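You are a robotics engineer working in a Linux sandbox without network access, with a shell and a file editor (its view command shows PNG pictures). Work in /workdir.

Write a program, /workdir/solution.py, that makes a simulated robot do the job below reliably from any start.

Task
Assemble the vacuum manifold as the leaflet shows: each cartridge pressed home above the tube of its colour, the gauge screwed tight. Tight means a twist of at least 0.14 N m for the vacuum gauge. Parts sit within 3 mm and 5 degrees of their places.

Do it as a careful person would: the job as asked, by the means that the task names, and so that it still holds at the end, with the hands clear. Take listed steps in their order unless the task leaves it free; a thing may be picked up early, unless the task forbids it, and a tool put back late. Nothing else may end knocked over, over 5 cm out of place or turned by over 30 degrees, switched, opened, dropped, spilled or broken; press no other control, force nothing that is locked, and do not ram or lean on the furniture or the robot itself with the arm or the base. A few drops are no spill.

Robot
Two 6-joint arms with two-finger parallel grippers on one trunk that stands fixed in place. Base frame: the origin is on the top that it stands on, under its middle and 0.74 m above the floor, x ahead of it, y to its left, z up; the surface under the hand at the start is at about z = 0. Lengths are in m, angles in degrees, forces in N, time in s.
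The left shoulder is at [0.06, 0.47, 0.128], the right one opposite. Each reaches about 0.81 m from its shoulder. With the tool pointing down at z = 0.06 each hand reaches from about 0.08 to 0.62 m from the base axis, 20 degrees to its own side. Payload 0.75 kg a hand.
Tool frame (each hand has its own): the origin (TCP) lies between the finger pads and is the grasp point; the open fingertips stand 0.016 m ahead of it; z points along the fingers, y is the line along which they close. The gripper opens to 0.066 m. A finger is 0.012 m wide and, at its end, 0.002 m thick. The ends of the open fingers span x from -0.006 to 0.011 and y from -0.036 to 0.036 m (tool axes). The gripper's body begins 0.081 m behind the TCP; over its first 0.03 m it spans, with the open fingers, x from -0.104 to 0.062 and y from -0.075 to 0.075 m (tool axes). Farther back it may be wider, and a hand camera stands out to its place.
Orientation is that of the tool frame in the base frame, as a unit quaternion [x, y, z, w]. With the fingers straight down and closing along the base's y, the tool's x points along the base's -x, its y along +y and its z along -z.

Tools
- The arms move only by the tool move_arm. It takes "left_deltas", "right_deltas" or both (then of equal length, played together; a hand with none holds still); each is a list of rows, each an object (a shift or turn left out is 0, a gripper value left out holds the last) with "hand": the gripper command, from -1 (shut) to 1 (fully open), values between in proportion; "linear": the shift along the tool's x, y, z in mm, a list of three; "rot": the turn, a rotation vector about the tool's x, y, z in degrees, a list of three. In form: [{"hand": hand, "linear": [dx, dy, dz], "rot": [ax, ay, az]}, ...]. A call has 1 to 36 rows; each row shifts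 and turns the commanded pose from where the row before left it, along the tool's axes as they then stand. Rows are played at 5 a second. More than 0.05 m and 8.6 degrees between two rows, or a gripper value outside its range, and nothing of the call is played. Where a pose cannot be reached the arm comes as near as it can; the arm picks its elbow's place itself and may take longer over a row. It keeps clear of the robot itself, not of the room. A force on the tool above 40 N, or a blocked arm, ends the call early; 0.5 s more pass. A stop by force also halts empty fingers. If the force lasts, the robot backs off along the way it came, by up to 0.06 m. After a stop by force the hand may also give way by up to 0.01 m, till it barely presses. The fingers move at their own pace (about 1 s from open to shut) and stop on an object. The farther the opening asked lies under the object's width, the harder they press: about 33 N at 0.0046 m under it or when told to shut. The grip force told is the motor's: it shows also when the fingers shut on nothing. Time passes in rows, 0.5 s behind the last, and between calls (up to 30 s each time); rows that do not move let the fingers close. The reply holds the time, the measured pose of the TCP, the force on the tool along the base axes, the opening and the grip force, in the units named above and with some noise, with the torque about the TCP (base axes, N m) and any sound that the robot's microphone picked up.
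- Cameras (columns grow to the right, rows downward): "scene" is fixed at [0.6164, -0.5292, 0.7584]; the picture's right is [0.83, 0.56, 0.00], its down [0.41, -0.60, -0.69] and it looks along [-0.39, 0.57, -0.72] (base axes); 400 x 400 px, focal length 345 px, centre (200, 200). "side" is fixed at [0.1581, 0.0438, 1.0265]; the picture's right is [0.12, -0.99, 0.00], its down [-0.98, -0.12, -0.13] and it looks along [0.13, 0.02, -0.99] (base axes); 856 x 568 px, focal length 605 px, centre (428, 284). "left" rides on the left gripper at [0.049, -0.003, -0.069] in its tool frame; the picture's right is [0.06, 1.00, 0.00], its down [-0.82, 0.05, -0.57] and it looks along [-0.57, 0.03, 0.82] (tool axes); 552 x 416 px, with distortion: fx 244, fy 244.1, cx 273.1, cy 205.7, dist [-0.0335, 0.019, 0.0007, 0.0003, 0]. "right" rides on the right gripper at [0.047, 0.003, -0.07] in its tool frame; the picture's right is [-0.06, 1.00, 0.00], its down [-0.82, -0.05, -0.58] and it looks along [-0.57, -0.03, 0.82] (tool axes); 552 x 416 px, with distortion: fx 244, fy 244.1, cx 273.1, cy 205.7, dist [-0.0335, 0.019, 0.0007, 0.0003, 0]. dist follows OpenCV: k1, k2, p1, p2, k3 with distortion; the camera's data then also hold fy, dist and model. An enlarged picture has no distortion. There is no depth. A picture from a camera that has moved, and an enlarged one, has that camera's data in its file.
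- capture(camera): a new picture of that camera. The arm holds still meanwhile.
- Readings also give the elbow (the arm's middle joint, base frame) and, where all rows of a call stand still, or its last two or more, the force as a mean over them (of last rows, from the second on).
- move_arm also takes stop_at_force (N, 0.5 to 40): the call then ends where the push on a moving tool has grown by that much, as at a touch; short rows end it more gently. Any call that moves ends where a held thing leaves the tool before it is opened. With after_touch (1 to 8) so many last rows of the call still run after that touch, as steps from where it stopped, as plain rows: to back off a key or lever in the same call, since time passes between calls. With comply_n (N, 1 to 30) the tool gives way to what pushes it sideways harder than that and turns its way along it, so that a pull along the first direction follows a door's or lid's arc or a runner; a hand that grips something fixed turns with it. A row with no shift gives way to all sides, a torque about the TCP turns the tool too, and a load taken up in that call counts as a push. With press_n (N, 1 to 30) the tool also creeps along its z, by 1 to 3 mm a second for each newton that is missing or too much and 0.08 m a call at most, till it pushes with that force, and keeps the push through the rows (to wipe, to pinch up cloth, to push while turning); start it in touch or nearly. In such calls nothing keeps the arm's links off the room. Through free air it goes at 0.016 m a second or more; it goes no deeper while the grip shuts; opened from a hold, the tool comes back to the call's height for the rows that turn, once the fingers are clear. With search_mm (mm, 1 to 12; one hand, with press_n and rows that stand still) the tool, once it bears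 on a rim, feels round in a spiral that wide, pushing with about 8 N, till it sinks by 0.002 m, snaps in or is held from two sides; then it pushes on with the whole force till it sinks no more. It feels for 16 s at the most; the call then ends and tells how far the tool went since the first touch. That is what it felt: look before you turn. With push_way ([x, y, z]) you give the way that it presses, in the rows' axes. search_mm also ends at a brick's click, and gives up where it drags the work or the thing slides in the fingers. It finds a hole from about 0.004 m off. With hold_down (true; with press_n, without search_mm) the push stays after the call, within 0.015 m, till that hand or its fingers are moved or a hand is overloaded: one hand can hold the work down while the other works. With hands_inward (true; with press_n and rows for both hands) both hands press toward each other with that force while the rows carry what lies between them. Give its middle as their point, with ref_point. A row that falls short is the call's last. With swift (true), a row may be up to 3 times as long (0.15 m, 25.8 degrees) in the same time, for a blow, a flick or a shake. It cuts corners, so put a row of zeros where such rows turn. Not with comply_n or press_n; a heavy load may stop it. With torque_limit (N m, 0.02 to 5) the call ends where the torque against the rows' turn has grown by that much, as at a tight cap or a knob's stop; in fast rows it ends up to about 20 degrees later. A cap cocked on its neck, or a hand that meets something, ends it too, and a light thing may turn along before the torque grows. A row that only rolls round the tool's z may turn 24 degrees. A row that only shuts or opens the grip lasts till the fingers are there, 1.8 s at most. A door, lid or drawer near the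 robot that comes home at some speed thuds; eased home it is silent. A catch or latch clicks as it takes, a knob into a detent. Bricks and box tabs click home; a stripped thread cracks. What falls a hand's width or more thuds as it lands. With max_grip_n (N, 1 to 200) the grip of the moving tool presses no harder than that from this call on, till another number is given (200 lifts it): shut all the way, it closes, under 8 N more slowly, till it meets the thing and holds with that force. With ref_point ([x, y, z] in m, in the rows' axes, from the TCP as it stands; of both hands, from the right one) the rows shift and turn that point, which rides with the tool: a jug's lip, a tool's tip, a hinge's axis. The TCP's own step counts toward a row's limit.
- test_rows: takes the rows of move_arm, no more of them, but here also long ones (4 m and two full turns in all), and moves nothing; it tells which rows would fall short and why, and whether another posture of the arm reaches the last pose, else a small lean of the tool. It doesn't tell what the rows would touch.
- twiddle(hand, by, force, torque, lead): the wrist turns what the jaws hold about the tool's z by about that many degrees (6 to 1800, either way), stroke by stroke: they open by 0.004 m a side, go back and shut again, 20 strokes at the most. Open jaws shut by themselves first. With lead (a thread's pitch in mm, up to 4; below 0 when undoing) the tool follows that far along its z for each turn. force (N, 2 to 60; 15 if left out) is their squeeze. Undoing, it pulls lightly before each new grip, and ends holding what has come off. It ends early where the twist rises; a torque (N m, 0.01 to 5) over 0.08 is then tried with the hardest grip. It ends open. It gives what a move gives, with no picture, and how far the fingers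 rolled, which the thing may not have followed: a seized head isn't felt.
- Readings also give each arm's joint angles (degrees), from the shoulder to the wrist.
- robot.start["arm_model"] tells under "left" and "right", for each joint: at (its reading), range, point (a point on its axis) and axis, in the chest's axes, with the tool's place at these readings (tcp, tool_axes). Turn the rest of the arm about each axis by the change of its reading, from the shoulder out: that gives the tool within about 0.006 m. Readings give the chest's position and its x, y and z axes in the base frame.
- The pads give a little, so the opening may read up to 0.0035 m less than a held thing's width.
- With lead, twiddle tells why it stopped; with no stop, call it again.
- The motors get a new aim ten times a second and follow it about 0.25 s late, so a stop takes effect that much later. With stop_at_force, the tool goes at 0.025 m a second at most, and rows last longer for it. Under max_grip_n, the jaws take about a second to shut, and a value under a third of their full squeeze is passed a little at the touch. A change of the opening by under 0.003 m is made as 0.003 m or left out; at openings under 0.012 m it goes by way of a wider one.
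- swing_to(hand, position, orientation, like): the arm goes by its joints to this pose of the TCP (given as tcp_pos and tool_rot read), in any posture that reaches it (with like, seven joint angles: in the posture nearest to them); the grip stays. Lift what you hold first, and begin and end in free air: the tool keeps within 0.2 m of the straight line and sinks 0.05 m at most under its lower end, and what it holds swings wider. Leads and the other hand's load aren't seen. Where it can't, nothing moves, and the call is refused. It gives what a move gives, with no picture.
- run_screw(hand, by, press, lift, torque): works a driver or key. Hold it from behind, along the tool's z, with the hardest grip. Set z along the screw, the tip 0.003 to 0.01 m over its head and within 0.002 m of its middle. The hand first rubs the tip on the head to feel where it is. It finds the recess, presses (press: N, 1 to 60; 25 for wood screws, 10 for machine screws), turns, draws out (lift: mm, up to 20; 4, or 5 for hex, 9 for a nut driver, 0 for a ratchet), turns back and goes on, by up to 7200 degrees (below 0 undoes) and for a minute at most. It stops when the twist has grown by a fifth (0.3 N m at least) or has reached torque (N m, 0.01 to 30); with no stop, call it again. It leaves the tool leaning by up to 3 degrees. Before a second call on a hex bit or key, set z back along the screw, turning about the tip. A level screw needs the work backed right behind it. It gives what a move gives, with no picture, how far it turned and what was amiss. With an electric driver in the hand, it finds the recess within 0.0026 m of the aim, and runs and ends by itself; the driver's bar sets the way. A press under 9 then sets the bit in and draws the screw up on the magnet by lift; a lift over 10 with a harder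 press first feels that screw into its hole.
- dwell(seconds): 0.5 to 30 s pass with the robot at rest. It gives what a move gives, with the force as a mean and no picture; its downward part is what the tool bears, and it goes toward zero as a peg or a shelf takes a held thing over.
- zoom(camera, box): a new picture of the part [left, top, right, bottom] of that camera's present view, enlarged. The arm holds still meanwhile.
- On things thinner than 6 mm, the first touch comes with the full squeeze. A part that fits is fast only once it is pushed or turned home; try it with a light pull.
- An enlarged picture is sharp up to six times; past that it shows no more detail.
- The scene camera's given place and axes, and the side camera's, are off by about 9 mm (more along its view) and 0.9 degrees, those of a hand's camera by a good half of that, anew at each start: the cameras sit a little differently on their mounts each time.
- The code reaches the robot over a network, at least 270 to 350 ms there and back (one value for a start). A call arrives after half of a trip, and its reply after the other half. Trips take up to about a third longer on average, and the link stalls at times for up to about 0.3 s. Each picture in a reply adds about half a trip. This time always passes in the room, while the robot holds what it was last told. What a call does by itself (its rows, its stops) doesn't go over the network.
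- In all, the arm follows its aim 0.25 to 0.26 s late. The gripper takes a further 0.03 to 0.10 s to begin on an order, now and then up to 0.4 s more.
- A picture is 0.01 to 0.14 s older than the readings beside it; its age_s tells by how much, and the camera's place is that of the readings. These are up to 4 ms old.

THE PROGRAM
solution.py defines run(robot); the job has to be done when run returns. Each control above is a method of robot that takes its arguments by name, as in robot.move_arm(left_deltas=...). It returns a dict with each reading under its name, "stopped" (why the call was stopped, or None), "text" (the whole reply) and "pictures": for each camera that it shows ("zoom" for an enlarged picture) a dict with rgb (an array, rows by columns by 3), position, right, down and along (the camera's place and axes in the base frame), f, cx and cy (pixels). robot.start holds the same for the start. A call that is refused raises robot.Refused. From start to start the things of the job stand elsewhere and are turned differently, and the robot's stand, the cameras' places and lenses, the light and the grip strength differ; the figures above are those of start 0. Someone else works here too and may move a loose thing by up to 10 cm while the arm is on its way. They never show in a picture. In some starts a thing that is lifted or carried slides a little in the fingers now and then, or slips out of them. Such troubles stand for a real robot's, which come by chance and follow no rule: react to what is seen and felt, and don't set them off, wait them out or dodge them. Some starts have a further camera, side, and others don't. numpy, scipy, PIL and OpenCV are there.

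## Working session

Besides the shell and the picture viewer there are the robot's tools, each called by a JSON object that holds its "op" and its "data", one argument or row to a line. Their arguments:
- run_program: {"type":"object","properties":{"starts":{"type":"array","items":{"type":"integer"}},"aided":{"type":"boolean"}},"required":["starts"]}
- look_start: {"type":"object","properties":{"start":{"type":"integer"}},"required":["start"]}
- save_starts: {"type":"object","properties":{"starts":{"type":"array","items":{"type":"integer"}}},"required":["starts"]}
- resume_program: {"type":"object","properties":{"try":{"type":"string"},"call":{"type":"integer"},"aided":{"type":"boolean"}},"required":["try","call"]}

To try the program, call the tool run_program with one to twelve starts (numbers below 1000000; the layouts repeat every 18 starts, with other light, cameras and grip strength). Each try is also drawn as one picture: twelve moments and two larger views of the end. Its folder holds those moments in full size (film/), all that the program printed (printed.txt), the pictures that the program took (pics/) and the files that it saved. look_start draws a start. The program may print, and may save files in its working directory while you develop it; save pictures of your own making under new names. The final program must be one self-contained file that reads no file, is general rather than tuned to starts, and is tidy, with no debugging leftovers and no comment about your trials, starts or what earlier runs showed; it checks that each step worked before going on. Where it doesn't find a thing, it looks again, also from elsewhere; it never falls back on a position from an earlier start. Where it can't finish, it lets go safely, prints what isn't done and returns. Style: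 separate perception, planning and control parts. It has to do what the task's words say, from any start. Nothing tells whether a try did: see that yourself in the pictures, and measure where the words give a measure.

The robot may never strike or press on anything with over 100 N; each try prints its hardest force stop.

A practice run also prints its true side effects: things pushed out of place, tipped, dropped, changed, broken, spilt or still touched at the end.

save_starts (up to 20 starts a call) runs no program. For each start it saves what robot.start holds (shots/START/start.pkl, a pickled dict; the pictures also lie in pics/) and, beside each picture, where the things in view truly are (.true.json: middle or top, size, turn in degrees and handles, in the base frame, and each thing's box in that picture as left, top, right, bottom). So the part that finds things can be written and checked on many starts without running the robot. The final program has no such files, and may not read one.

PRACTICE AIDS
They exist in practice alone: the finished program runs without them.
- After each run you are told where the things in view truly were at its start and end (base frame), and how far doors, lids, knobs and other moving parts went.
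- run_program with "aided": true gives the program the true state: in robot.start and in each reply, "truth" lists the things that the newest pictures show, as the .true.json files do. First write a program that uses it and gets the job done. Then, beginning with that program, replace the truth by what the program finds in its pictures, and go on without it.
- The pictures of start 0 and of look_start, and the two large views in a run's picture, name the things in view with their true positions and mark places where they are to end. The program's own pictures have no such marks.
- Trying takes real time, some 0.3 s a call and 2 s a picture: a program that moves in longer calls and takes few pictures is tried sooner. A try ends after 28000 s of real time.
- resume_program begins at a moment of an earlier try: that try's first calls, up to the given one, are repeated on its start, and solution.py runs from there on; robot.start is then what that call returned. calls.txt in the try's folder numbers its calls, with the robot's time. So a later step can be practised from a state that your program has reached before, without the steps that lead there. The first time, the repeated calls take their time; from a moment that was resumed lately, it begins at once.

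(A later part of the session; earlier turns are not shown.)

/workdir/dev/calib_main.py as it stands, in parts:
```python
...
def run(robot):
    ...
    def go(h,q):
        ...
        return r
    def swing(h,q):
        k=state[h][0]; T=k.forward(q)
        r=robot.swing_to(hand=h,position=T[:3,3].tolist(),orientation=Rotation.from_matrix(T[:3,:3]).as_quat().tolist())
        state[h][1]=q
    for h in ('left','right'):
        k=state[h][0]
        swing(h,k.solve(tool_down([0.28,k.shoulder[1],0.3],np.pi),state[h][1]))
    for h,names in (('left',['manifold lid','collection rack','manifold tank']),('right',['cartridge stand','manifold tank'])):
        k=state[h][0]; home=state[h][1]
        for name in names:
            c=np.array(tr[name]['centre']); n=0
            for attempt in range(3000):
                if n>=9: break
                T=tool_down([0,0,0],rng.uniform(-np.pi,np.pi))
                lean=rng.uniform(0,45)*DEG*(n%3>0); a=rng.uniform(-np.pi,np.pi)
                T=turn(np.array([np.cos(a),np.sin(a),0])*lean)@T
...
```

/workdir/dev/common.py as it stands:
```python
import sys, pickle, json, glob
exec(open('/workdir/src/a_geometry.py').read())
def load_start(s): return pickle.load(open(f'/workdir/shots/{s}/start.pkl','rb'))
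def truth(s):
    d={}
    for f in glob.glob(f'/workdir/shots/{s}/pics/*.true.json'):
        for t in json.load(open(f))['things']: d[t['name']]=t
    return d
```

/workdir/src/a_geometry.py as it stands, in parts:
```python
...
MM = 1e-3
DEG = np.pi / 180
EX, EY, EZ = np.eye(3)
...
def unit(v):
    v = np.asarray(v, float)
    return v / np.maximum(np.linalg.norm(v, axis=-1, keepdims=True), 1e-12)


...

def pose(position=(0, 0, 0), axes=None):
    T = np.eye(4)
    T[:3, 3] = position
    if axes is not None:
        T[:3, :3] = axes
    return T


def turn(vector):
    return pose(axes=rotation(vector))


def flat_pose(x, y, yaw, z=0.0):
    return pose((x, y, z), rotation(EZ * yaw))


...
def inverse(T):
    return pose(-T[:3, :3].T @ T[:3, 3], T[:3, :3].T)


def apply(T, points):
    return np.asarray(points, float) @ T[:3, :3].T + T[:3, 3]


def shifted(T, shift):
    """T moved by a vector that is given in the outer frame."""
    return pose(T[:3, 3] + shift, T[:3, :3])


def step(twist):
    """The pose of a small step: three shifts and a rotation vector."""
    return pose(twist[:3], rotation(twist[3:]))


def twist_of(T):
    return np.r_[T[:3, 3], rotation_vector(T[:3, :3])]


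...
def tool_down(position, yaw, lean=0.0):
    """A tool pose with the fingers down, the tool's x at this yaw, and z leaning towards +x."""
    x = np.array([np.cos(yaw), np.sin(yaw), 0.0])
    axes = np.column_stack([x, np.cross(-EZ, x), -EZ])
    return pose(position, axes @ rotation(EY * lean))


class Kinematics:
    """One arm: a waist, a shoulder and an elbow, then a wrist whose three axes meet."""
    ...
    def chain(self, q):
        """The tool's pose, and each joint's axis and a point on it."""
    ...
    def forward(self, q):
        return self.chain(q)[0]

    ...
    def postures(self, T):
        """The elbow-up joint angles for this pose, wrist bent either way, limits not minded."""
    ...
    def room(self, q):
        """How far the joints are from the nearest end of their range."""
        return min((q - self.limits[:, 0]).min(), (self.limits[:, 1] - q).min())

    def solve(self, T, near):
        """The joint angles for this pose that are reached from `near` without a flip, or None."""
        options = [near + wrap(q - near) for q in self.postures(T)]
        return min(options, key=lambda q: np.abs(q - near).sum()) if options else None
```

View /workdir/pics/t.png

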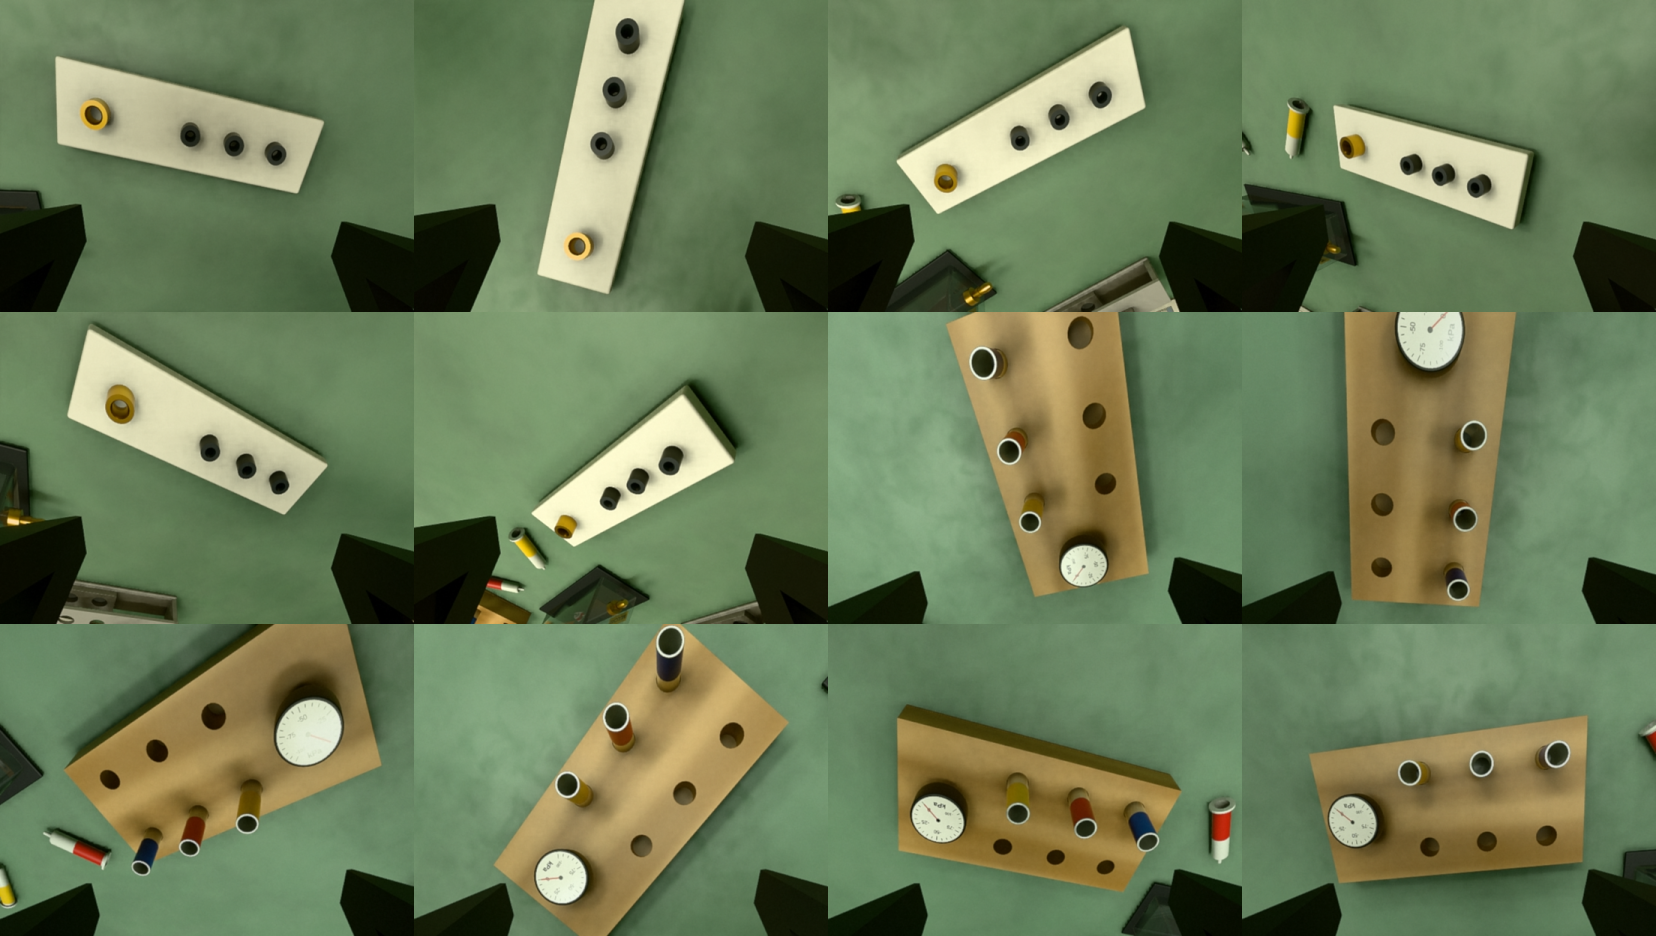

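```bash
cd /workdir && cat > dev/fit0.py <<'EOF'
# development-only fitter with free shape parameters
from common import *
from scipy.optimize import least_squares
from scipy.ndimage import map_coordinates
np.set_printoptions(precision=4,suppress=True,linewidth=170)
class Pic:
    def __init__(s,p):
        s.rgb=p['rgb']; R=np.column_stack([p['right'],p['down'],p['along']]); u,_,vt=np.linalg.svd(R)
        s.T=pose(p['position'],u@vt); s.f=p['f']; s.c=np.array([p['cx'],p['cy']]); s.dist=p.get('dist')
        s.img=cv2.GaussianBlur(np.sqrt(s.rgb.astype(np.float32)/255),(0,0),0.8)
    def proj(s,P):
        x=P[:,:2]/P[:,2:]
        if s.dist is not None:
            k1,k2,p1,p2,_=s.dist; r2=(x**2).sum(1,keepdims=True); xy=x[:,:1]*x[:,1:]
            x=x*(1+k1*r2+k2*r2*r2)+np.hstack([2*p1*xy+p2*(r2+2*x[:,:1]**2),p1*(r2+2*x[:,1:]**2)+2*p2*xy])
        return x*s.f+s.c-0.5
def loadpic(path):
    p=json.load(open(path+'.json')); p['rgb']=cv2.imread(path+'.png')[:,:,::-1].copy(); return Pic(p)
def edges(prims,eye):
    P=[];D=[]
    def line(a,b,n=14):
        a=np.array(a,float);b=np.array(b,float);t=np.linspace(.1,.9,n)[:,None];P.append(a+(b-a)*t);D.append(np.tile(unit(b-a),(n,1)))
    def circ(x,y,z,r,n=24):
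        a=np.arange(n)*2*np.pi/n;P.append(np.c_[x+r*np.cos(a),y+r*np.sin(a),np.full(n,z)]);D.append(np.c_[-np.sin(a),np.cos(a),0*a])
    for p in prims:
        if p[0] in('box','glass'):
            _,x0,x1,y0,y1,z0,z1=p
            for y in(y0,y1):
                for z in(z0,z1): line((x0,y,z),(x1,y,z),24)
            for x in(x0,x1):
                for z in(z0,z1): line((x,y0,z),(x,y1,z))
                for y in(y0,y1): line((x,y,z0),(x,y,z1),4)
        elif p[0]=='cyl':
            _,x,y,r,z0,z1=p;circ(x,y,z0,r);circ(x,y,z1,r)
            d=eye[:2]-[x,y];L=np.linalg.norm(d);a=np.arctan2(d[1],d[0]);b=np.arccos(min(1,r/L))
            for s in(-1,1): line((x+r*np.cos(a+s*b),y+r*np.sin(a+s*b),z0),(x+r*np.cos(a+s*b),y+r*np.sin(a+s*b),z1),8)
        elif p[0]=='circ': circ(*p[1:])
    return np.vstack(P),np.vstack(D)
def hidden(prims,P,eye,e=0.25):
    d=eye-P;h=np.zeros(len(P),bool)
    for p in prims:
        with np.errstate(all='ignore'):
            if p[0]=='box':
                lo=np.array(p[1::2])+e;hi=np.array(p[2::2])-e
                a=(lo-P)/d;b=(hi-P)/d;t0=np.minimum(a,b).max(1);t1=np.maximum(a,b).min(1)
            elif p[0]=='cyl':
                _,x,y,r,z0,z1=p;o=P[:,:2]-[x,y];A=(d[:,:2]**2).sum(1);B=(o*d[:,:2]).sum(1);C=(o*o).sum(1)-(r-e*.2)**2
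                s=np.sqrt(B*B-A*C);a=(z0+e-P[:,2])/d[:,2];b=(z1-e-P[:,2])/d[:,2]
                t0=np.maximum((-B-s)/A,np.minimum(a,b));t1=np.minimum((-B+s)/A,np.maximum(a,b))
            else: continue
        h|=(t1>np.maximum(t0,0))
    return h
def sample(pic,prims,Tco):
    eye=inverse(Tco)[:3,3]/MM;P,D=edges(prims,eye)
    u=pic.proj(apply(Tco,P*MM));t=pic.proj(apply(Tco,(P+D*.1)*MM))-u;n=unit(np.c_[-t[:,1],t[:,0]])
    H,W=pic.rgb.shape[:2]
    ok=~hidden(prims,P,eye)&(u[:,0]>2)&(u[:,1]>2)&(u[:,0]<W-3)&(u[:,1]<H-3)
    return u,n,ok
def search(pic,u,n,R):
    s=np.arange(-R-1,R+1.01,.5);X=(u[:,None]+s[None,:,None]*n[:,None]).astype(np.float32)
    pr=cv2.remap(pic.img,X[...,0],X[...,1],cv2.INTER_CUBIC,borderMode=cv2.BORDER_REPLICATE)
    g=np.linalg.norm(pr[:,2:]-pr[:,:-2],axis=2);s=s[1:-1]
    pk=(g[:,1:-1]>=g[:,2:])&(g[:,1:-1]>g[:,:-2])
    sc=np.where(pk,np.minimum(g[:,1:-1],.08)*np.exp(-.5*(s[1:-1]/(R*.6))**2),0);i=sc.argmax(1)+1;k=np.arange(len(u))
    a,b,c=g[k,i-1],g[k,i],g[k,i+1];off=s[i]+.5*np.clip(.5*(a-c)/(a-2*b+c-1e-9),-1,1)
    return u+off[:,None]*n,(sc.max(1)>0)&(b>.012)
def coarse(pic,prims,Tco,R=30):
    best=None
    gx=cv2.Sobel(cv2.GaussianBlur(pic.img,(0,0),1.5),-1,1,0);gy=cv2.Sobel(cv2.GaussianBlur(pic.img,(0,0),1.5),-1,0,1)
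    H,W=gx.shape[:2]
    for a in np.arange(-6,6.1,1.5):
      for sc in (-.05,-.025,0,.025,.05):
        T=shifted(Tco@turn(EZ*a*DEG),Tco[:3,3]*sc);u,n,ok=sample(pic,prims,T);u=u[ok];n=n[ok]
        d=np.arange(-R,R+1,max(2,R//12));dx,dy=[v.ravel() for v in np.meshgrid(d,d)]
        X=np.clip(u[None,:,0]+dx[:,None],0,W-1).astype(int);Y=np.clip(u[None,:,1]+dy[:,None],0,H-1).astype(int)
        g=np.minimum(np.linalg.norm(gx[Y,X]*n[None,:,:1]+gy[Y,X]*n[None,:,1:],axis=2),.3).mean(1);i=g.argmax()
        if best is None or g[i]>best[0]: best=(g[i],shifted(T,np.array([dx[i],dy[i],0])*T[2,3]/pic.f))
    return best[1]
def bundle(views,shape,par,free,Rs=(8,5,3,3,2)):
    par=dict(par)
    for R in Rs:
        obs=[]
        for pic,T in views:
            u,n,ok=sample(pic,shape(par),T);m,good=search(pic,u,n,R);obs.append((m,n,ok&good))
        def un(x):
            p=dict(par);p.update({k:par[k]+x[i] for i,k in enumerate(free)})
            return p,[T@step(x[len(free)+6*i:][:6]*np.r_[[MM]*3,[DEG]*3]) for i,(pic,T) in enumerate(views)]
        def res(x):
            p,Ts=un(x);pr=shape(p);out=[]
            for (pic,_),T,(m,n,ok) in zip(views,Ts,obs):
                P,_=edges(pr,inverse(T)[:3,3]/MM);out.append(((pic.proj(apply(T,P[ok]*MM))-m[ok])*n[ok]).sum(1))
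            return np.r_[np.concatenate(out),x*.1]
        x=np.zeros(len(free)+6*len(views))
        r=least_squares(res,x,loss='cauchy',f_scale=R/4,max_nfev=6)
        par,Ts=un(r.x);views=[(p,T) for (p,_),T in zip(views,Ts)]
    return views,par,np.median(np.abs(r.fun))
def draw(pic,prims,T,k=1):
    im=cv2.resize(pic.rgb,None,fx=k,fy=k,interpolation=cv2.INTER_CUBIC);u,n,ok=sample(pic,prims,T)
    for p in u[ok]: cv2.circle(im,tuple((((p+.5)*k-.5)*16).astype(int).tolist()),12,(255,0,255),-1,cv2.LINE_AA,4)
    return im
def montage(ims,cols,path='/workdir/pics/t.png'):
    h=max(i.shape[0] for i in ims);w=max(i.shape[1] for i in ims);rows=-(-len(ims)//cols)
    m=np.zeros((h*rows,w*cols,3),np.uint8)
    for k,i in enumerate(ims): m[k//cols*h:k//cols*h+i.shape[0],k%cols*w:k%cols*w+i.shape[1]]=i
    cv2.imwrite(path,m[:,:,::-1])
def lid(p):
    o=[('box',-p['L'],p['L'],-p['W'],p['W'],p['z0'],p['z1'])]
    for i in range(3):
        x=p['x0']-i*p['pitch'];o+=[('cyl',x,0,p['pr'],p['z1'],p['pz']),('circ',x,0,p['pz'],p['ph'])]
    return o+[('cyl',p['sx'],0,p['sr'],p['z1'],p['sz']),('circ',p['sx'],0,p['sz'],p['sh'])]
LID=dict(L=100,W=29,z0=8,z1=18,x0=-5,pitch=31,pr=6.5,pz=30,ph=3,sx=70,sr=9,sz=32,sh=5.5)
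def stand(p):
    o=[('box',-p['L'],p['L'],-p['W'],p['W'],0,p['H'])]
    for i in range(3):
        x=-80+50*i;o+=[('circ',x+p['hx'],p['hy'],p['H'],p['hr']),('cyl',x,p['ty'],p['tr'],p['H'],p['tz']),('circ',x,p['ty'],p['tz'],p['ti'])]
    return o+[('cyl',p['gx'],0,p['gr'],p['g0'],p['g1']),('circ',p['gx'],0,p['g1'],p['gd'])]
STAND=dict(L=110,W=55,H=32,hx=0,hy=30,hr=8.5,ty=-30,tr=8,tz=79,ti=6.7,gx=75,gr=21,g0=39,g1=59,gd=19)
EOF
cat > dev/t2.py <<'EOF'
from fit0 import *
C=pickle.load(open('../runs/004_start0/calib.pkl','rb'));tr=truth(0)
ims=[];out={}
for name,shape,par,free in (('manifold lid',lid,LID,['W','z0','x0','pitch','pr','pz','ph','sx','sr','sz','sh']),('cartridge stand',stand,STAND,['W','hx','hy','hr','tr','tz','ti','gr','g0','g1','gd','ty','gx'])):
    t=tr[name];W=flat_pose(*t['centre'][:2],t['yaw']*DEG);views=[]
    es=[e for e in C['log'] if e['name']==name]
    for e in es:
        pic=Pic(e['zoom']);T=coarse(pic,shape(par),inverse(pic.T)@W,48)
        views+=bundle([(pic,T)],shape,par,[],(10,6))[0]
    views,par,r=bundle(views,shape,par,free)
    print({k:round(float(v),2) for k,v in par.items()},r)
    for e,(pic,T) in zip(es,views):
        h=e['hand'];Tt=pose(e['reading'][h+'_tcp_pos'],Rotation.from_quat(e['reading'][h+'_tool_rot']).as_matrix())
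        true_tool=W@inverse(T)@inverse(pic.T)@Tt
        d=twist_of(inverse(Tt)@true_tool)
        print(np.round(e['qcmd']/DEG),'tool',np.round(d[:3]/MM,1),np.round(d[3:]/DEG,1),'base',np.round(Tt[:3,:3]@d[:3]/MM,1),np.round(Tt[:3,:3]@d[3:]/DEG,1))
        e['Tco']=T;e['W']=W
    ims+=[draw(p,shape(par),T) for p,T in views[1:9:3]]
montage(ims,3)
pickle.dump(C,open('calib0.pkl','wb'))
EOF
cd dev && time python3 t2.py
```

```text
{'L': 100.0, 'W': 28.87, 'z0': 7.87, 'z1': 18.0, 'x0': 0.03, 'pitch': 34.07, 'pr': 7.29, 'pz': 30.65, 'ph': 3.9, 'sx': 70.15, 'sr': 9.34, 'sz': 32.69, 'sh': 6.14} 0.19785801602399422
[ 47. -13.  99.  -0.  94.  49.] tool [-11.2  -0.9  -5.9] [-1.2 -2.1 -1.8] base [11.3 -0.7  5.8] [ 1.3 -2.1  1.8]
[ 49.  21.  69.  -5. 115. -40.] tool [-7.8 -1.7 -5.5] [-2.6  0.7 -2.7] base [-0.4 -9.4  2.3] [ 1.2 -3.3  1.3]
[ 60. -26. 110.  -9.  89.  23.] tool [-11.1   0.9  -6.6] [-1.6 -1.8 -1.7] base [ 8.1 -5.7  8.3] [-0.1 -2.4  1.8]
[ 47.  -9.  98.  -0.  91. 119.] tool [-8.9 -4.1 -6. ] [ 1.6 -1.9 -1.7] base [6.7 7.  6. ] [ 1.3 -2.1  1.6]
[-25. -32. 130.  37.  96. -31.] tool [-0.8  3.8 -0.6] [-3.2  1.4 -1.8] base [ 1.1  3.2 -1.8] [3.2 2.  0.8]
[ 74.  -8.  99. -18.  95.  92.] tool [-10.   -4.4  -7.8] [ 1.2 -2.6 -2.1] base [ 8.6 -3.   9.8] [-0.8 -3.3  1.3]
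[  44.   -9.  104.   -0.   85. -159.] tool [-6.1 -2.5 -5. ] [ 2.   1.4 -1.3] base [-4.6  4.6  5.1] [ 1.3 -2.1  1.3]
[ 57. -20. 103. -11.  93. -66.] tool [-5.1  3.2 -6.5] [-1.4  1.5 -1.8] base [-1.2 -6.3  6.1] [ 0.2 -2.   1.8]
[-24. -37. 135.  37.  91. -79.] tool [ 1.  -3.2 -0.4] [-0.9  3.  -1.5] base [-3.2 -0.8  0.6] [2.8 1.8 0.8]
{'L': 110.0, 'W': 55.09, 'H': 32.0, 'hx': -0.02, 'hy': 29.94, 'hr': 8.33, 'ty': -29.87, 'tr': 8.19, 'tz': 79.35, 'ti': 6.58, 'gx': 74.94, 'gr': 20.82, 'g0': 40.71, 'g1': 59.41, 'gd': 19.27} 0.17891341498867608
[ 43.   1.  80.   0.  99. 140.] tool [ 0.6 -4.9 -0.9] [3.9 0.9 0.1] base [-4.8  1.1  0.9] [ 1.4  3.7 -0.2]
[ 52.   5.  80. -11. 102. -54.] tool [ 6.9 -1.3  3. ] [-3.9 -2.4 -0.1] base [ 3.1 -6.8 -1.3] [ 1.3  4.3 -0.8]
[  21.   -1.   87.   14.   96. -138.] tool [ 1.9 -5.5 -3.5] [ 2.  -3.9  0.3] base [4.2 3.7 3.7] [ 3.2  3.  -0.2]
[42. -6. 88.  0. 98. 25.] tool [ 5.7 -5.2 -0.2] [-3.   2.7  0.3] base [-3.8 -6.7  0.4] [ 2.   3.5 -0.4]
[ 24.  11.  76.  16. 105.  69.] tool [ 3.8 -4.9 -5.5] [-0.4  4.  -0.3] base [-4.2 -2.   6.9] [ 3.   2.7 -0.3]
[ 54. -28. 112.  -9.  83.  30.] tool [ 7.4 -5.4  2.1] [-2.4  3.1  1.2] base [-3.8 -7.8 -3.9] [ 1.1  3.9 -0.6]
[ 39.  -4.  94.   0.  90. -65.] tool [ 4.3 -2.   0.2] [-3.3 -3.2  0.8] base [ 3.  -3.7 -0.2] [ 2.3  3.9 -0.9]
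[  29.    7.   77.    7.  102. -118.] tool [ 2.4 -3.  -2.4] [ 0.4 -4.4 -0.1] base [4.  1.1 1.8] [ 2.7  3.5 -0.2]
[ 43.  11.  68.   0. 112.  41.] tool [ 4.2 -7.3 -1.2] [-1.9  3.4 -0.7] base [-3.7 -7.2  2.7] [ 1.8  3.5 -0.1]
real	0m45.108s
user	0m48.595s
sys	0m1.699s
```

View /workdir/pics/t.png

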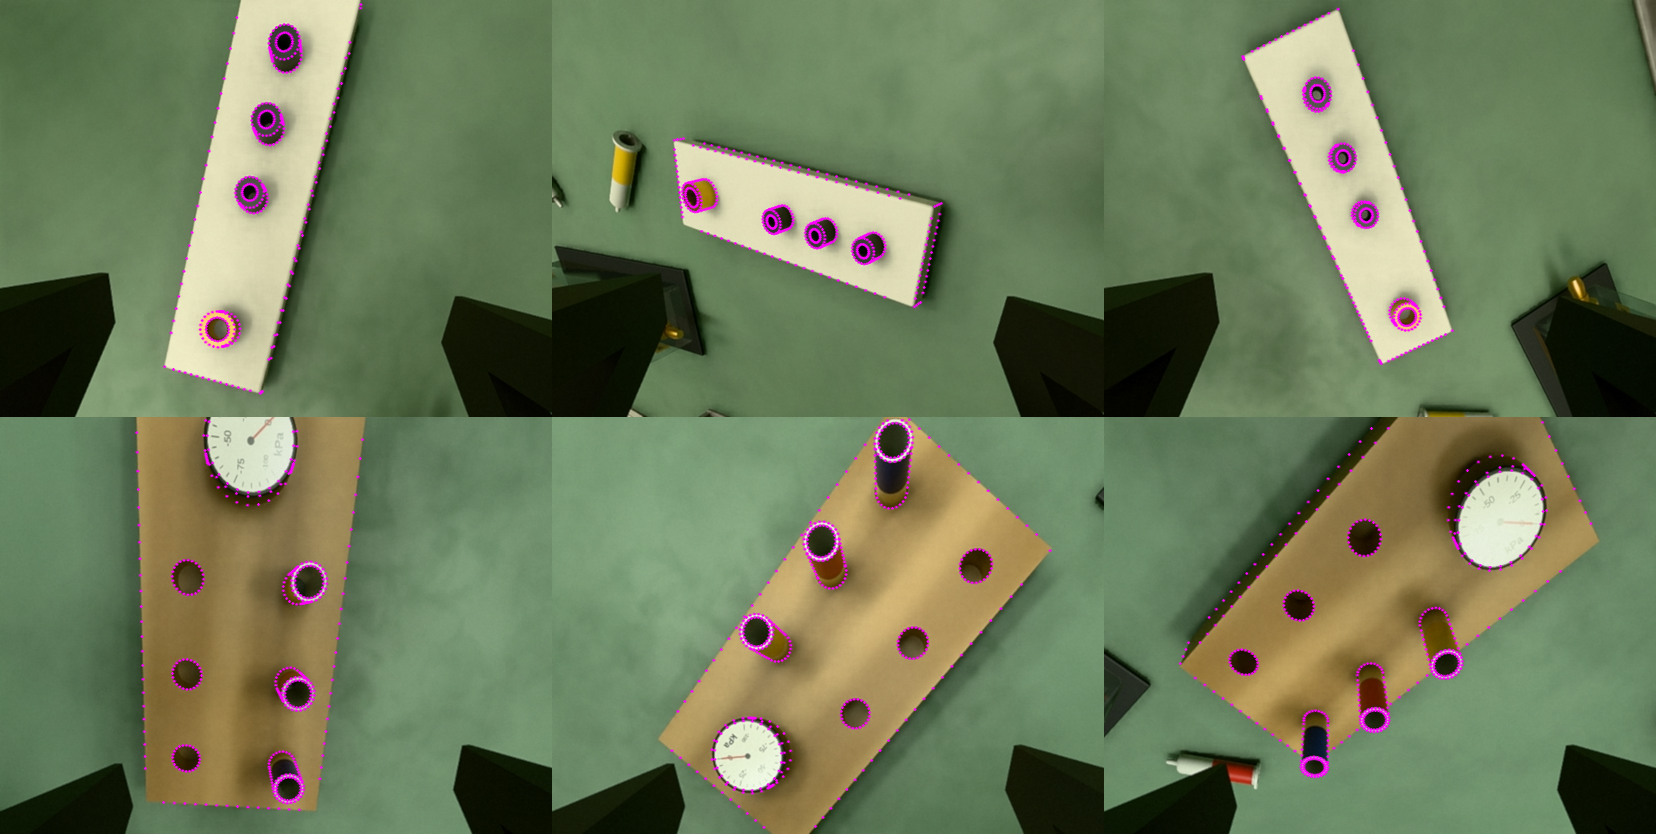

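```bash
cd /workdir && cat > dev/t3.py <<'EOF'
from fit0 import *
C=pickle.load(open('calib0.pkl','rb'));st=C['start']
for h in ('left','right'):
    k=Kinematics(st['arm_model'][h],np.array(st['chest position']))
    es=[e for e in C['log'] if e['hand']==h];D=[]
    for e in es:
        Tt=pose(e['reading'][h+'_tcp_pos'],Rotation.from_quat(e['reading'][h+'_tool_rot']).as_matrix())
        q=np.array(e['reading'][h+'_joint angles'])[k.JOINTS]*DEG
        M=inverse(Tt)@Pic(e['zoom']).T
        D.append((q,Pic(e['zoom']).T,M,e['Tco'],e['W'],e['qcmd']))
    Ms=np.array([twist_of(d[2]) for d in D]);print('mount',Ms.mean(0)/np.r_[[MM]*3,[DEG]*3],Ms.std(0)/np.r_[[MM]*3,[DEG]*3]);M=step(Ms.mean(0))
    def torque(q):
        T,ax,pt=k.chain(q)
        masses=[((pt[1]+pt[2])/2,0.8,1),((pt[2]+pt[3])/2,0.7,2),(apply(T,[-0.01,0,-0.12]),0.8,5)]
        return np.array([sum(np.cross(c-pt[j],[0,0,-9.81*m])@ax[j] for c,m,l in masses if l>=j) for j in range(6)])
    for mode in ('off','off+sag','off+sag+play'):
        def res(x,raw=False):
            out=[]
            for q,Tc,_,Tco,W,qc in D:
                q=k.solve(Tc@inverse(M),q)
                dq=x[:6]*DEG+('sag' in mode)*x[12:18]*DEG*torque(q)+('play' in mode)*x[21:27]*DEG*np.tanh((qc-q+np.array([0,.4,.55,0,0,0])*DEG)/(.2*DEG))
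                cam=k.forward(q+dq)@M@step(x[6:12]*np.r_[[MM]*3,[DEG]*3])
                d=twist_of(inverse(W@flat_pose(x[18]*MM,x[19]*MM,x[20]*DEG))@cam@Tco)
                out.append(np.r_[d[:3]/MM,d[3:]/DEG])
            if raw: return np.array(out)
            return np.r_[(np.array(out)/[.5,.5,.5,.15,.15,.1]).ravel(),x[:6]/3,x[6:9]/4,x[9:12]/.5,x[12:18]/2,x[18:21]/.4,x[21:27]/1]
        x=least_squares(res,np.zeros(27)).x
        print(h,mode,'off',x[:6].round(2),'mount',x[6:12].round(2),'sag',x[12:18].round(2),'obj',x[18:21].round(2),'play',x[21:].round(2));print('   rms',np.sqrt((res(x,True)**2).mean(0)).round(2))
EOF
cd dev && time python3 t3.py
```

```text
mount [ 48.2516  -2.8429 -69.3044 -28.07   -26.4475  83.6608] [0.7502 0.7075 0.244  0.0312 0.0496 0.0439]
left off off [ 1.6  -0.32  0.32 -2.74 -0.76  2.54] mount [-1.88  9.23  0.62  0.02  0.04 -0.03] sag [-0. -0.  0.  0. -0.  0.] obj [ 0.42  0.71 -0.63] play [0. 0. 0. 0. 0. 0.]
   rms [0.62 0.43 0.95 0.41 0.3  0.16]
left off+sag off [ 1.37 -0.3   1.83 -2.59  0.01  2.43] mount [-2.1   7.1   3.01 -0.25  0.02 -0.04] sag [-0.   -0.   -0.65  1.77  1.21  0.03] obj [-0.24 -0.14 -0.5 ] play [0. 0. 0. 0. 0. 0.]
   rms [0.26 0.64 0.35 0.26 0.08 0.03]
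left off+sag+play off [ 1.35 -0.15  2.17 -2.61  0.15  2.36] mount [-2.03  6.79  3.49 -0.28 -0.06 -0.09] sag [-0.   -0.04 -0.78  2.34  1.29  0.82] obj [-0.28 -0.18 -0.54] play [ 0.08  0.06 -0.02  0.18 -0.05  0.08]
   rms [0.28 0.48 0.36 0.23 0.07 0.05]
mount [ 47.414    2.8941 -69.0157 -26.8879 -28.5013  90.2246] [0.3141 0.4705 0.1033 0.0492 0.0592 0.0351]
right off off [-2.29  0.29 -0.56  3.89  1.88 -0.6 ] mount [-4.45 -3.47 -0.44 -0.27  0.07  0.1 ] sag [-0. -0.  0.  0. -0. -0.] obj [ 0.6  -1.13 -0.87] play [0. 0. 0. 0. 0. 0.]
   rms [0.54 0.4  0.51 0.08 0.07 0.05]
right off+sag off [-2.22  0.93 -1.14  3.84  1.51 -0.53] mount [-4.54 -2.47 -2.34 -0.21  0.1   0.13] sag [-0.   -0.1   0.22 -1.33 -1.12  0.1 ] obj [ 0.03 -0.31 -0.91] play [0. 0. 0. 0. 0. 0.]
   rms [0.24 0.13 0.18 0.06 0.1  0.02]
right off+sag+play off [-2.23  0.94 -1.07  3.83  1.54 -0.51] mount [-4.52 -2.52 -2.13 -0.22  0.09  0.12] sag [-0.   -0.1   0.19 -1.09 -1.   -0.03] obj [ 0.01 -0.3  -0.92] play [0.05 0.03 0.03 0.04 0.02 0.01]
   rms [0.21 0.1  0.14 0.06 0.1  0.02]
real	0m6.298s
user	0m6.361s
sys	0m0.101s
```

```bash
cd /workdir && cat > dev/t4.py <<'EOF'
from common import *
S={'L':np.array([.06,.47]),'R':np.array([.06,-.47])}
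def f(p): return '%3d/%3d'%tuple(1000*np.linalg.norm(p[:2]-S[h]) for h in 'LR')
print('   rack    lid     | tab     ang(L)  port0   port2   socket | tubeY   tubeB   gauge   | cartridges')
for s in range(18):
    t=truth(s);W=lambda n:flat_pose(*t[n]['centre'][:2],t[n]['yaw']*DEG)
    K=W('manifold tank');K=K@pose([-0.006,0,0])
    d=K[:2,3]-S['L'];a=np.degrees(np.arccos(abs(unit(d)@K[:2,0])))
    print('%2d'%s,f(apply(W('collection rack'),[.033,0,0])),f(W('manifold lid')[:3,3]),'|',f(apply(K,[.033,0,0])),'%5d  '%a,f(K[:3,3]),f(apply(K,[-.068,0,0])),f(apply(K,[.07,0,0])),'|',*[f(W(n)[:3,3]) for n in('yellow collection tube','blue collection tube','vacuum gauge')],'|',*[f(W(n+' cartridge')[:3,3]) for n in('red','yellow','blue')])
EOF
cd dev && python3 t4.py
```

```text
   rack    lid     | tab     ang(L)  port0   port2   socket | tubeY   tubeB   gauge   | cartridges
 0 496/848 303/758 | 523/626    31   550/599 609/548 492/656 | 773/307 675/374 833/306 | 578/465 447/586 667/585
 1 502/837 312/628 | 523/494    23   553/463 616/401 490/529 | 861/217 761/262 918/239 | 684/468 575/588 474/470
 2 334/829 214/726 | 505/515    44   481/548 435/615 533/478 | 789/230 689/296 843/234 | 474/474 745/195 656/495
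 3 314/945 200/769 | 464/531    65   450/526 426/522 482/540 | 739/307 649/393 802/285 | 883/261 707/271 537/404
 4 240/915 208/739 | 512/498    67   498/490 476/479 530/511 | 772/282 676/359 833/273 | 734/211 464/658 703/517
 5 472/990 202/768 | 486/666    53   465/697 428/761 510/631 | 592/382 505/482 654/332 | 689/466 387/635 577/487
 6 365/863 374/598 | 559/496    18   590/488 655/478 524/508 | 844/267 749/329 905/273 | 831/200 808/171 620/321
 7 359/859 183/762 | 462/602    62   446/589 418/567 482/619 | 744/243 645/331 803/221 | 657/451 502/446 746/458
 8 403/895 263/677 | 463/619    29   492/591 552/534 432/652 | 718/288 622/378 779/260 | 550/666 825/443 704/451
 9 488/740 248/727 | 507/573    61   490/558 462/534 527/591 | 772/244 682/334 835/217 | 581/417 618/495 712/444
10 428/659 349/597 | 591/445    87   591/420 599/373 592/474 | 809/212 712/289 869/205 | 698/242 907/333 791/368
11 484/698 427/572 | 619/456    44   595/450 549/447 647/465 | 825/286 732/352 887/287 | 1000/203 628/318 816/209
12 562/674 291/734 | 628/461    14   596/484 530/534 664/438 | 917/355 818/371 977/388 | 726/556 571/397 688/306
13 413/885 242/702 | 492/473    88   492/490 499/529 495/456 | 736/302 642/387 797/282 | 712/459 357/663 631/322
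14 425/814 209/731 | 568/568    71   557/545 540/499 583/596 | 747/243 648/320 802/235 | 674/439 370/709 834/345
15 265/917 268/694 | 461/662    78   453/695 445/763 472/626 | 740/269 647/359 801/241 | 606/464 583/407 539/494
16 437/717 276/698 | 513/457    81   507/480 502/530 522/434 | 850/220 751/275 908/234 | 659/406 638/333 639/515
17 267/715 417/537 | 504/537    26   475/567 415/629 538/504 | 760/294 663/371 821/283 | 626/331 556/640 466/731
```

```bash
cd /workdir && python3 - <<'EOF'
s=open('dev/calib_main.py').read()
i=s.index("    for h,names in")
s=s[:i]+'''    def zoomat(cam,X,size):
        p=st['pictures'][cam]; d=np.array(X)-p['position']; z=d@p['along']
        u,v=p['cx']+p['f']*(d@p['right'])/z, p['cy']+p['f']*(d@p['down'])/z; hh=p['f']*size/z/2
        return robot.zoom(camera=cam,box=[int(u-hh),int(v-hh),int(u+hh),int(v+hh)])['pictures']['zoom']
    grip=[]
    k=state['right'][0]; home=state['right'][1]
    for roll,g in ((90,1),(0,1),(0,-1)):
        T=pose([0.2,0.03,0.33],np.column_stack([-EZ,-EX,EY]))@turn(EZ*roll*DEG)
        q=k.solve(T,state['right'][1]); print(q/DEG)
        r=go('right',q); r=robot.move_arm(right_deltas=[{'hand':g}])
        grip.append((r,zoomat('side',apply(T,[0,0,-0.11]),0.36),zoomat('side',apply(T,[0,0,-0.03]),0.13),robot.capture(camera='right')['pictures']['right']))
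    robot.move_arm(right_deltas=[{'hand':1}])
    go('right',home)
    fixed={}
    for n in ('manifold tank','collection rack','manifold lid','red cartridge','yellow cartridge','vacuum gauge'):
        for cam in ('side','scene'):
            try: fixed[n,cam]=zoomat(cam,tr[n]['centre'],max(tr[n]['size'])*1.25)
            except robot.Refused as e: print(e)
    for h,names in (('left',['collection rack','manifold tank','yellow cartridge']),('right',['manifold tank','red cartridge','vacuum gauge'])):
        k=state[h][0]; home=state[h][1]
        for name in names:
            c=np.array(tr[name]['centre']); n=0
            small='cart' in name or 'gauge' in name
            for attempt in range(6000):
                if n>=(3 if small else 8): break
                T=tool_down([0,0,0],rng.uniform(-np.pi,np.pi))
                lean=rng.uniform(0,70)*DEG; a=rng.uniform(-np.pi,np.pi)
                T=turn(np.array([np.cos(a),np.sin(a),0])*lean)@T
                dist=rng.uniform(0.22,0.34)
                T[:3,3]=c-T[:3,:3]@(np.array([0.048,0,-0.07])+dist*np.array([-np.sin(12*DEG),0,np.cos(12*DEG)]))
                def fine(T,m):
                    pts=apply(T,[[0,0,0.016],[-.14,0,-.08],[-.14,0,-.14],[.07,0,-.08],[0,.08,-.08],[0,-.08,-.08],[0,0,-.2]])
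                    return pts[:,2].min()>0.135-m and (pts[:,0]-0.5*np.minimum(pts[:,2],.26)).max()<0.50+m and np.hypot(pts[:,0],pts[:,1]).min()>0.14-m
                if not fine(T,0): continue
                qs=[q for q in k.postures(T) if k.room(q)>6*DEG and q[4]>15*DEG and abs(q[3])<130*DEG and q[2]>25*DEG]
                if not qs: continue
                if not all(fine(k.forward(state[h][1]*(1-f)+qs[0]*f),0.005) for f in np.linspace(0,1,15)): continue
                n+=1
                r=go(h,qs[0]); r=robot.dwell(seconds=0.5)
                z=robot.zoom(camera=h,box=[226,70,322,142] if small else [138,0,414,208])['pictures']['zoom']
                e=dict(hand=h,name=name,qcmd=qs[0],reading={a:b for a,b in r.items() if a not in('pictures','text')},zoom=z)
                log.append(e)
                print(h,name,np.round(qs[0]/DEG))
        go(h,home)
    pickle.dump(dict(log=log,start=st,grip=grip,fixed=fixed),open('calib.pkl','wb'))
'''
open('dev/calib_main2.py','w').write(s)
EOF
cat src/a_geometry.py dev/calib_main2.py > solution.py
```

```text
(no output)
```

{"op": "run_program", "data": {
  "starts": [0],
  "aided": true
}}

```text
start 0: the program ran to its end; ended at 397 s after 147 calls; force stops 0; side effects: none; picture: runs/005_start0/film.png
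truly, at the start (base frame, m): manifold tank middle [0.391, 0.036, 0.053], turned 95.0 degrees; collection rack middle [0.508, 0.219, 0.042], turned 94.0 degrees; manifold lid middle [0.276, 0.257, 0.016], turned -95.0 degrees; red collection tube middle [0.287, -0.218, 0.042], turned -84.0 degrees; yellow collection tube middle [0.292, -0.268, 0.042], turned -84.0 degrees; blue collection tube middle [0.282, -0.168, 0.042], turned -84.0 degrees; vacuum gauge middle [0.327, -0.32, 0.04], turned -84.0 degrees; red cartridge middle [0.285, -0.063, 0.009], turned 41.0 degrees; yellow cartridge middle [0.273, 0.076, 0.008], turned 50.0 degrees; blue cartridge middle [0.473, -0.055, 0.009], turned 89.0 degrees; cartridge stand middle [0.32, -0.245, 0.016], turned -84.0 degrees; leaflet middle [0.659, 0.108, 0.133], turned -92.0 degrees
truly, at the end (base frame, m): manifold tank middle [0.391, 0.036, 0.053], turned 95.0 degrees; collection rack middle [0.508, 0.219, 0.042], turned 94.0 degrees; manifold lid middle [0.276, 0.257, 0.016], turned -95.0 degrees; red collection tube middle [0.287, -0.218, 0.042], turned -84.0 degrees; yellow collection tube middle [0.292, -0.268, 0.042], turned -84.0 degrees; blue collection tube middle [0.282, -0.168, 0.042], turned -84.0 degrees; vacuum gauge middle [0.327, -0.32, 0.04], turned -84.0 degrees; red cartridge middle [0.285, -0.063, 0.009], turned 41.0 degrees; yellow cartridge middle [0.273, 0.076, 0.008], turned 50.0 degrees; blue cartridge middle [0.473, -0.055, 0.009], turned 89.0 degrees; cartridge stand middle [0.32, -0.245, 0.016], turned -84.0 degrees
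[ 64.98064609  -2.11924725 111.59095123 125.53528779  31.31332472
 -39.89547185]
[  64.98064609   -2.11924725  111.59095123  125.53528779   31.31332472
 -129.89547185]
[  64.98064609   -2.11924725  111.59095123  125.53528779   31.31332472
 -129.89547185]
left collection rack [37.  2. 80. -9. 82.  1.]
left collection rack [-21.  18.  98.  57.  90. -41.]
left collection rack [ 39.  11.  64. -13.  92. -86.]
left collection rack [-20.  12. 107.  59.  82. -94.]
left collection rack [ 17.  31.  32.  12. 115. -41.]
left collection rack [ 46.   1.  97. -27.  63. -97.]
left collection rack [12. -2. 99. 25. 64. 30.]
left collection rack [ 71.  10.  96. -49.  84.  48.]
left manifold tank [ 50.  17.  64.   3.  86. -36.]
left manifold tank [ 27.  12.  83.  37.  75. 158.]
left manifold tank [ 83. -15. 128. -57.  48.  51.]
left manifold tank [53. 28. 56. -1. 87. 62.]
left manifold tank [ 43.  -9. 122.  34.  28. 101.]
left manifold tank [ 71.  32.  48. -26.  96. 122.]
left manifold tank [ 63.  28.  54. -15.  90. 119.]
left manifold tank [ 54.  36.  30.  -0. 107.  85.]
left yellow cartridge [ 74.  29.  51. -16. 108. -60.]
left yellow cartridge [62. 11. 69.  1. 98. 13.]
left yellow cartridge [ 62.  21.  67.  -2.  95. -59.]
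right manifold tank [  55.   24.   47.    0.   89. -114.]
right manifold tank [32. 22. 84. 50. 65. 32.]
right manifold tank [  52.   12.   83.    8.   56. -108.]
right manifold tank [ 61.  13.  70.  -6.  74. -12.]
right manifold tank [ 59.  -6. 114. -11.  26. -96.]
right manifold tank [45. 18. 75. 22. 67. 17.]
right manifold tank [ 63.   6.  84. -10.  62.  -2.]
right manifold tank [  31.   -4.  108.   45.   49. -159.]
right red cartridge [ 66. -17. 109.  -3.  61. 139.]
right red cartridge [ 61. -12. 114.   1.  52. 110.]
right red cartridge [ 62.  21.  53.   2. 105.  59.]
right vacuum gauge [ 18.  -9. 104.  10.  87.  35.]
right vacuum gauge [ 21. -31. 130.   9.  62. -56.]
right vacuum gauge [ -24.  -56.  147.   39.   74. -164.]
```

```bash
cd /workdir/dev && cat > t5.py <<'EOF'
from fit0 import *
C=pickle.load(open('../runs/005_start0/calib.pkl','rb'))
ims=[]
for r,a,b,c in C['grip'][:2]:
    T=pose(r['right_tcp_pos'],Rotation.from_quat(r['right_tool_rot']).as_matrix())
    for z in (a,b):
        p=Pic(z);ims.append((np.clip((p.rgb/255.)**0.55,0,1)*255).astype(np.uint8));print(p.f,apply(inverse(p.T)@T,[0,0,0]), p.proj(apply(inverse(p.T)@T,[[0,0,0],[0,0,-.1],[.1,0,0],[0,.1,0]])).round(0).tolist())
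montage(ims,2)
EOF
python3 t5.py
```

```text
1095.1 [0.0184 0.0503 0.6993] [[256.0, 263.0], [412.0, 281.0], [237.0, 421.0], [259.0, 252.0]]
3043.1 [0.0184 0.0503 0.6993] [[299.0, 269.0], [733.0, 320.0], [248.0, 709.0], [309.0, 239.0]]
1095.1 [0.0182 0.0505 0.7026] [[255.0, 263.0], [411.0, 282.0], [254.0, 271.0], [236.0, 420.0]]
3043.1 [0.0182 0.0505 0.7026] [[298.0, 268.0], [730.0, 322.0], [294.0, 292.0], [245.0, 707.0]]
```

View /workdir/pics/t.png

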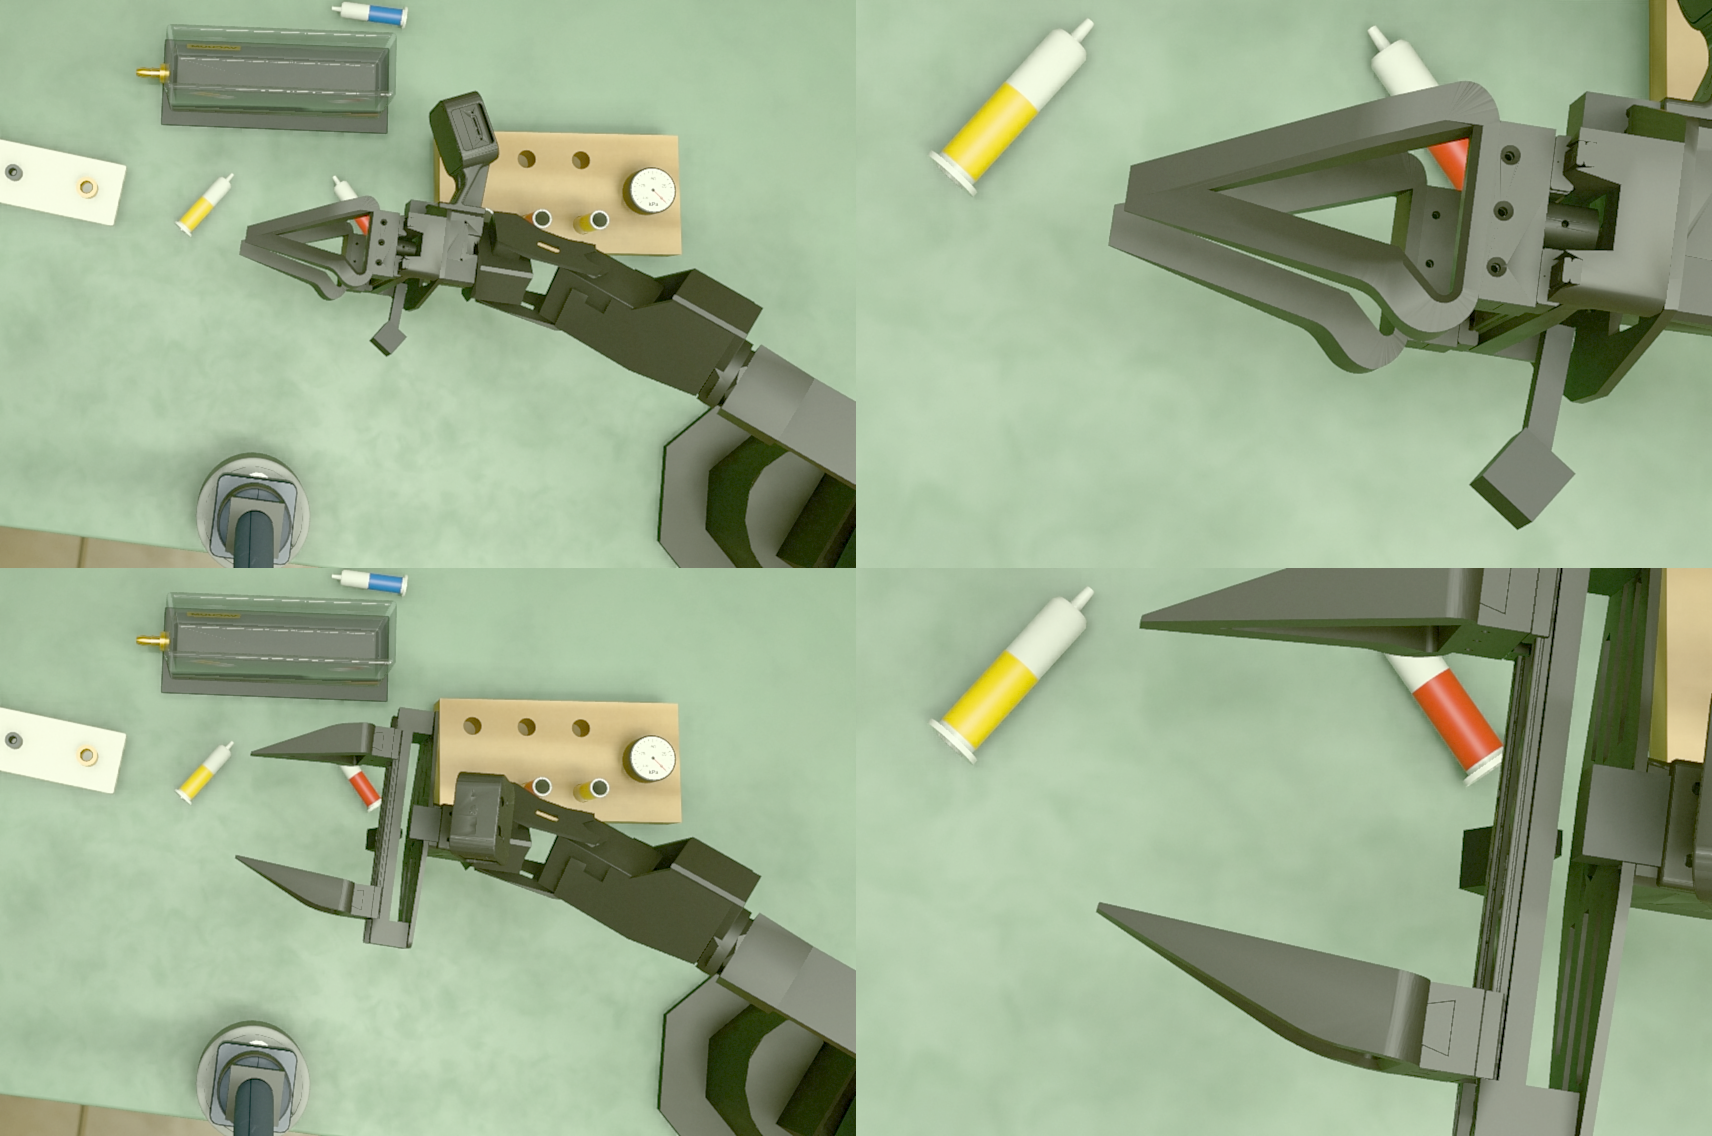

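```bash
cd /workdir/dev && cat > t5.py <<'EOF'
from fit0 import *
C=pickle.load(open('../runs/005_start0/calib.pkl','rb'))
L=C['log']
ims=[cv2.resize(L[i]['zoom']['rgb'],(414,312),interpolation=cv2.INTER_AREA) for i in (1,3,6,7, 9,10,12,15, 19,20,23,26, 16,28,31,32)]
montage(ims,4)
EOF
python3 t5.py
```

```text
(no output)
```

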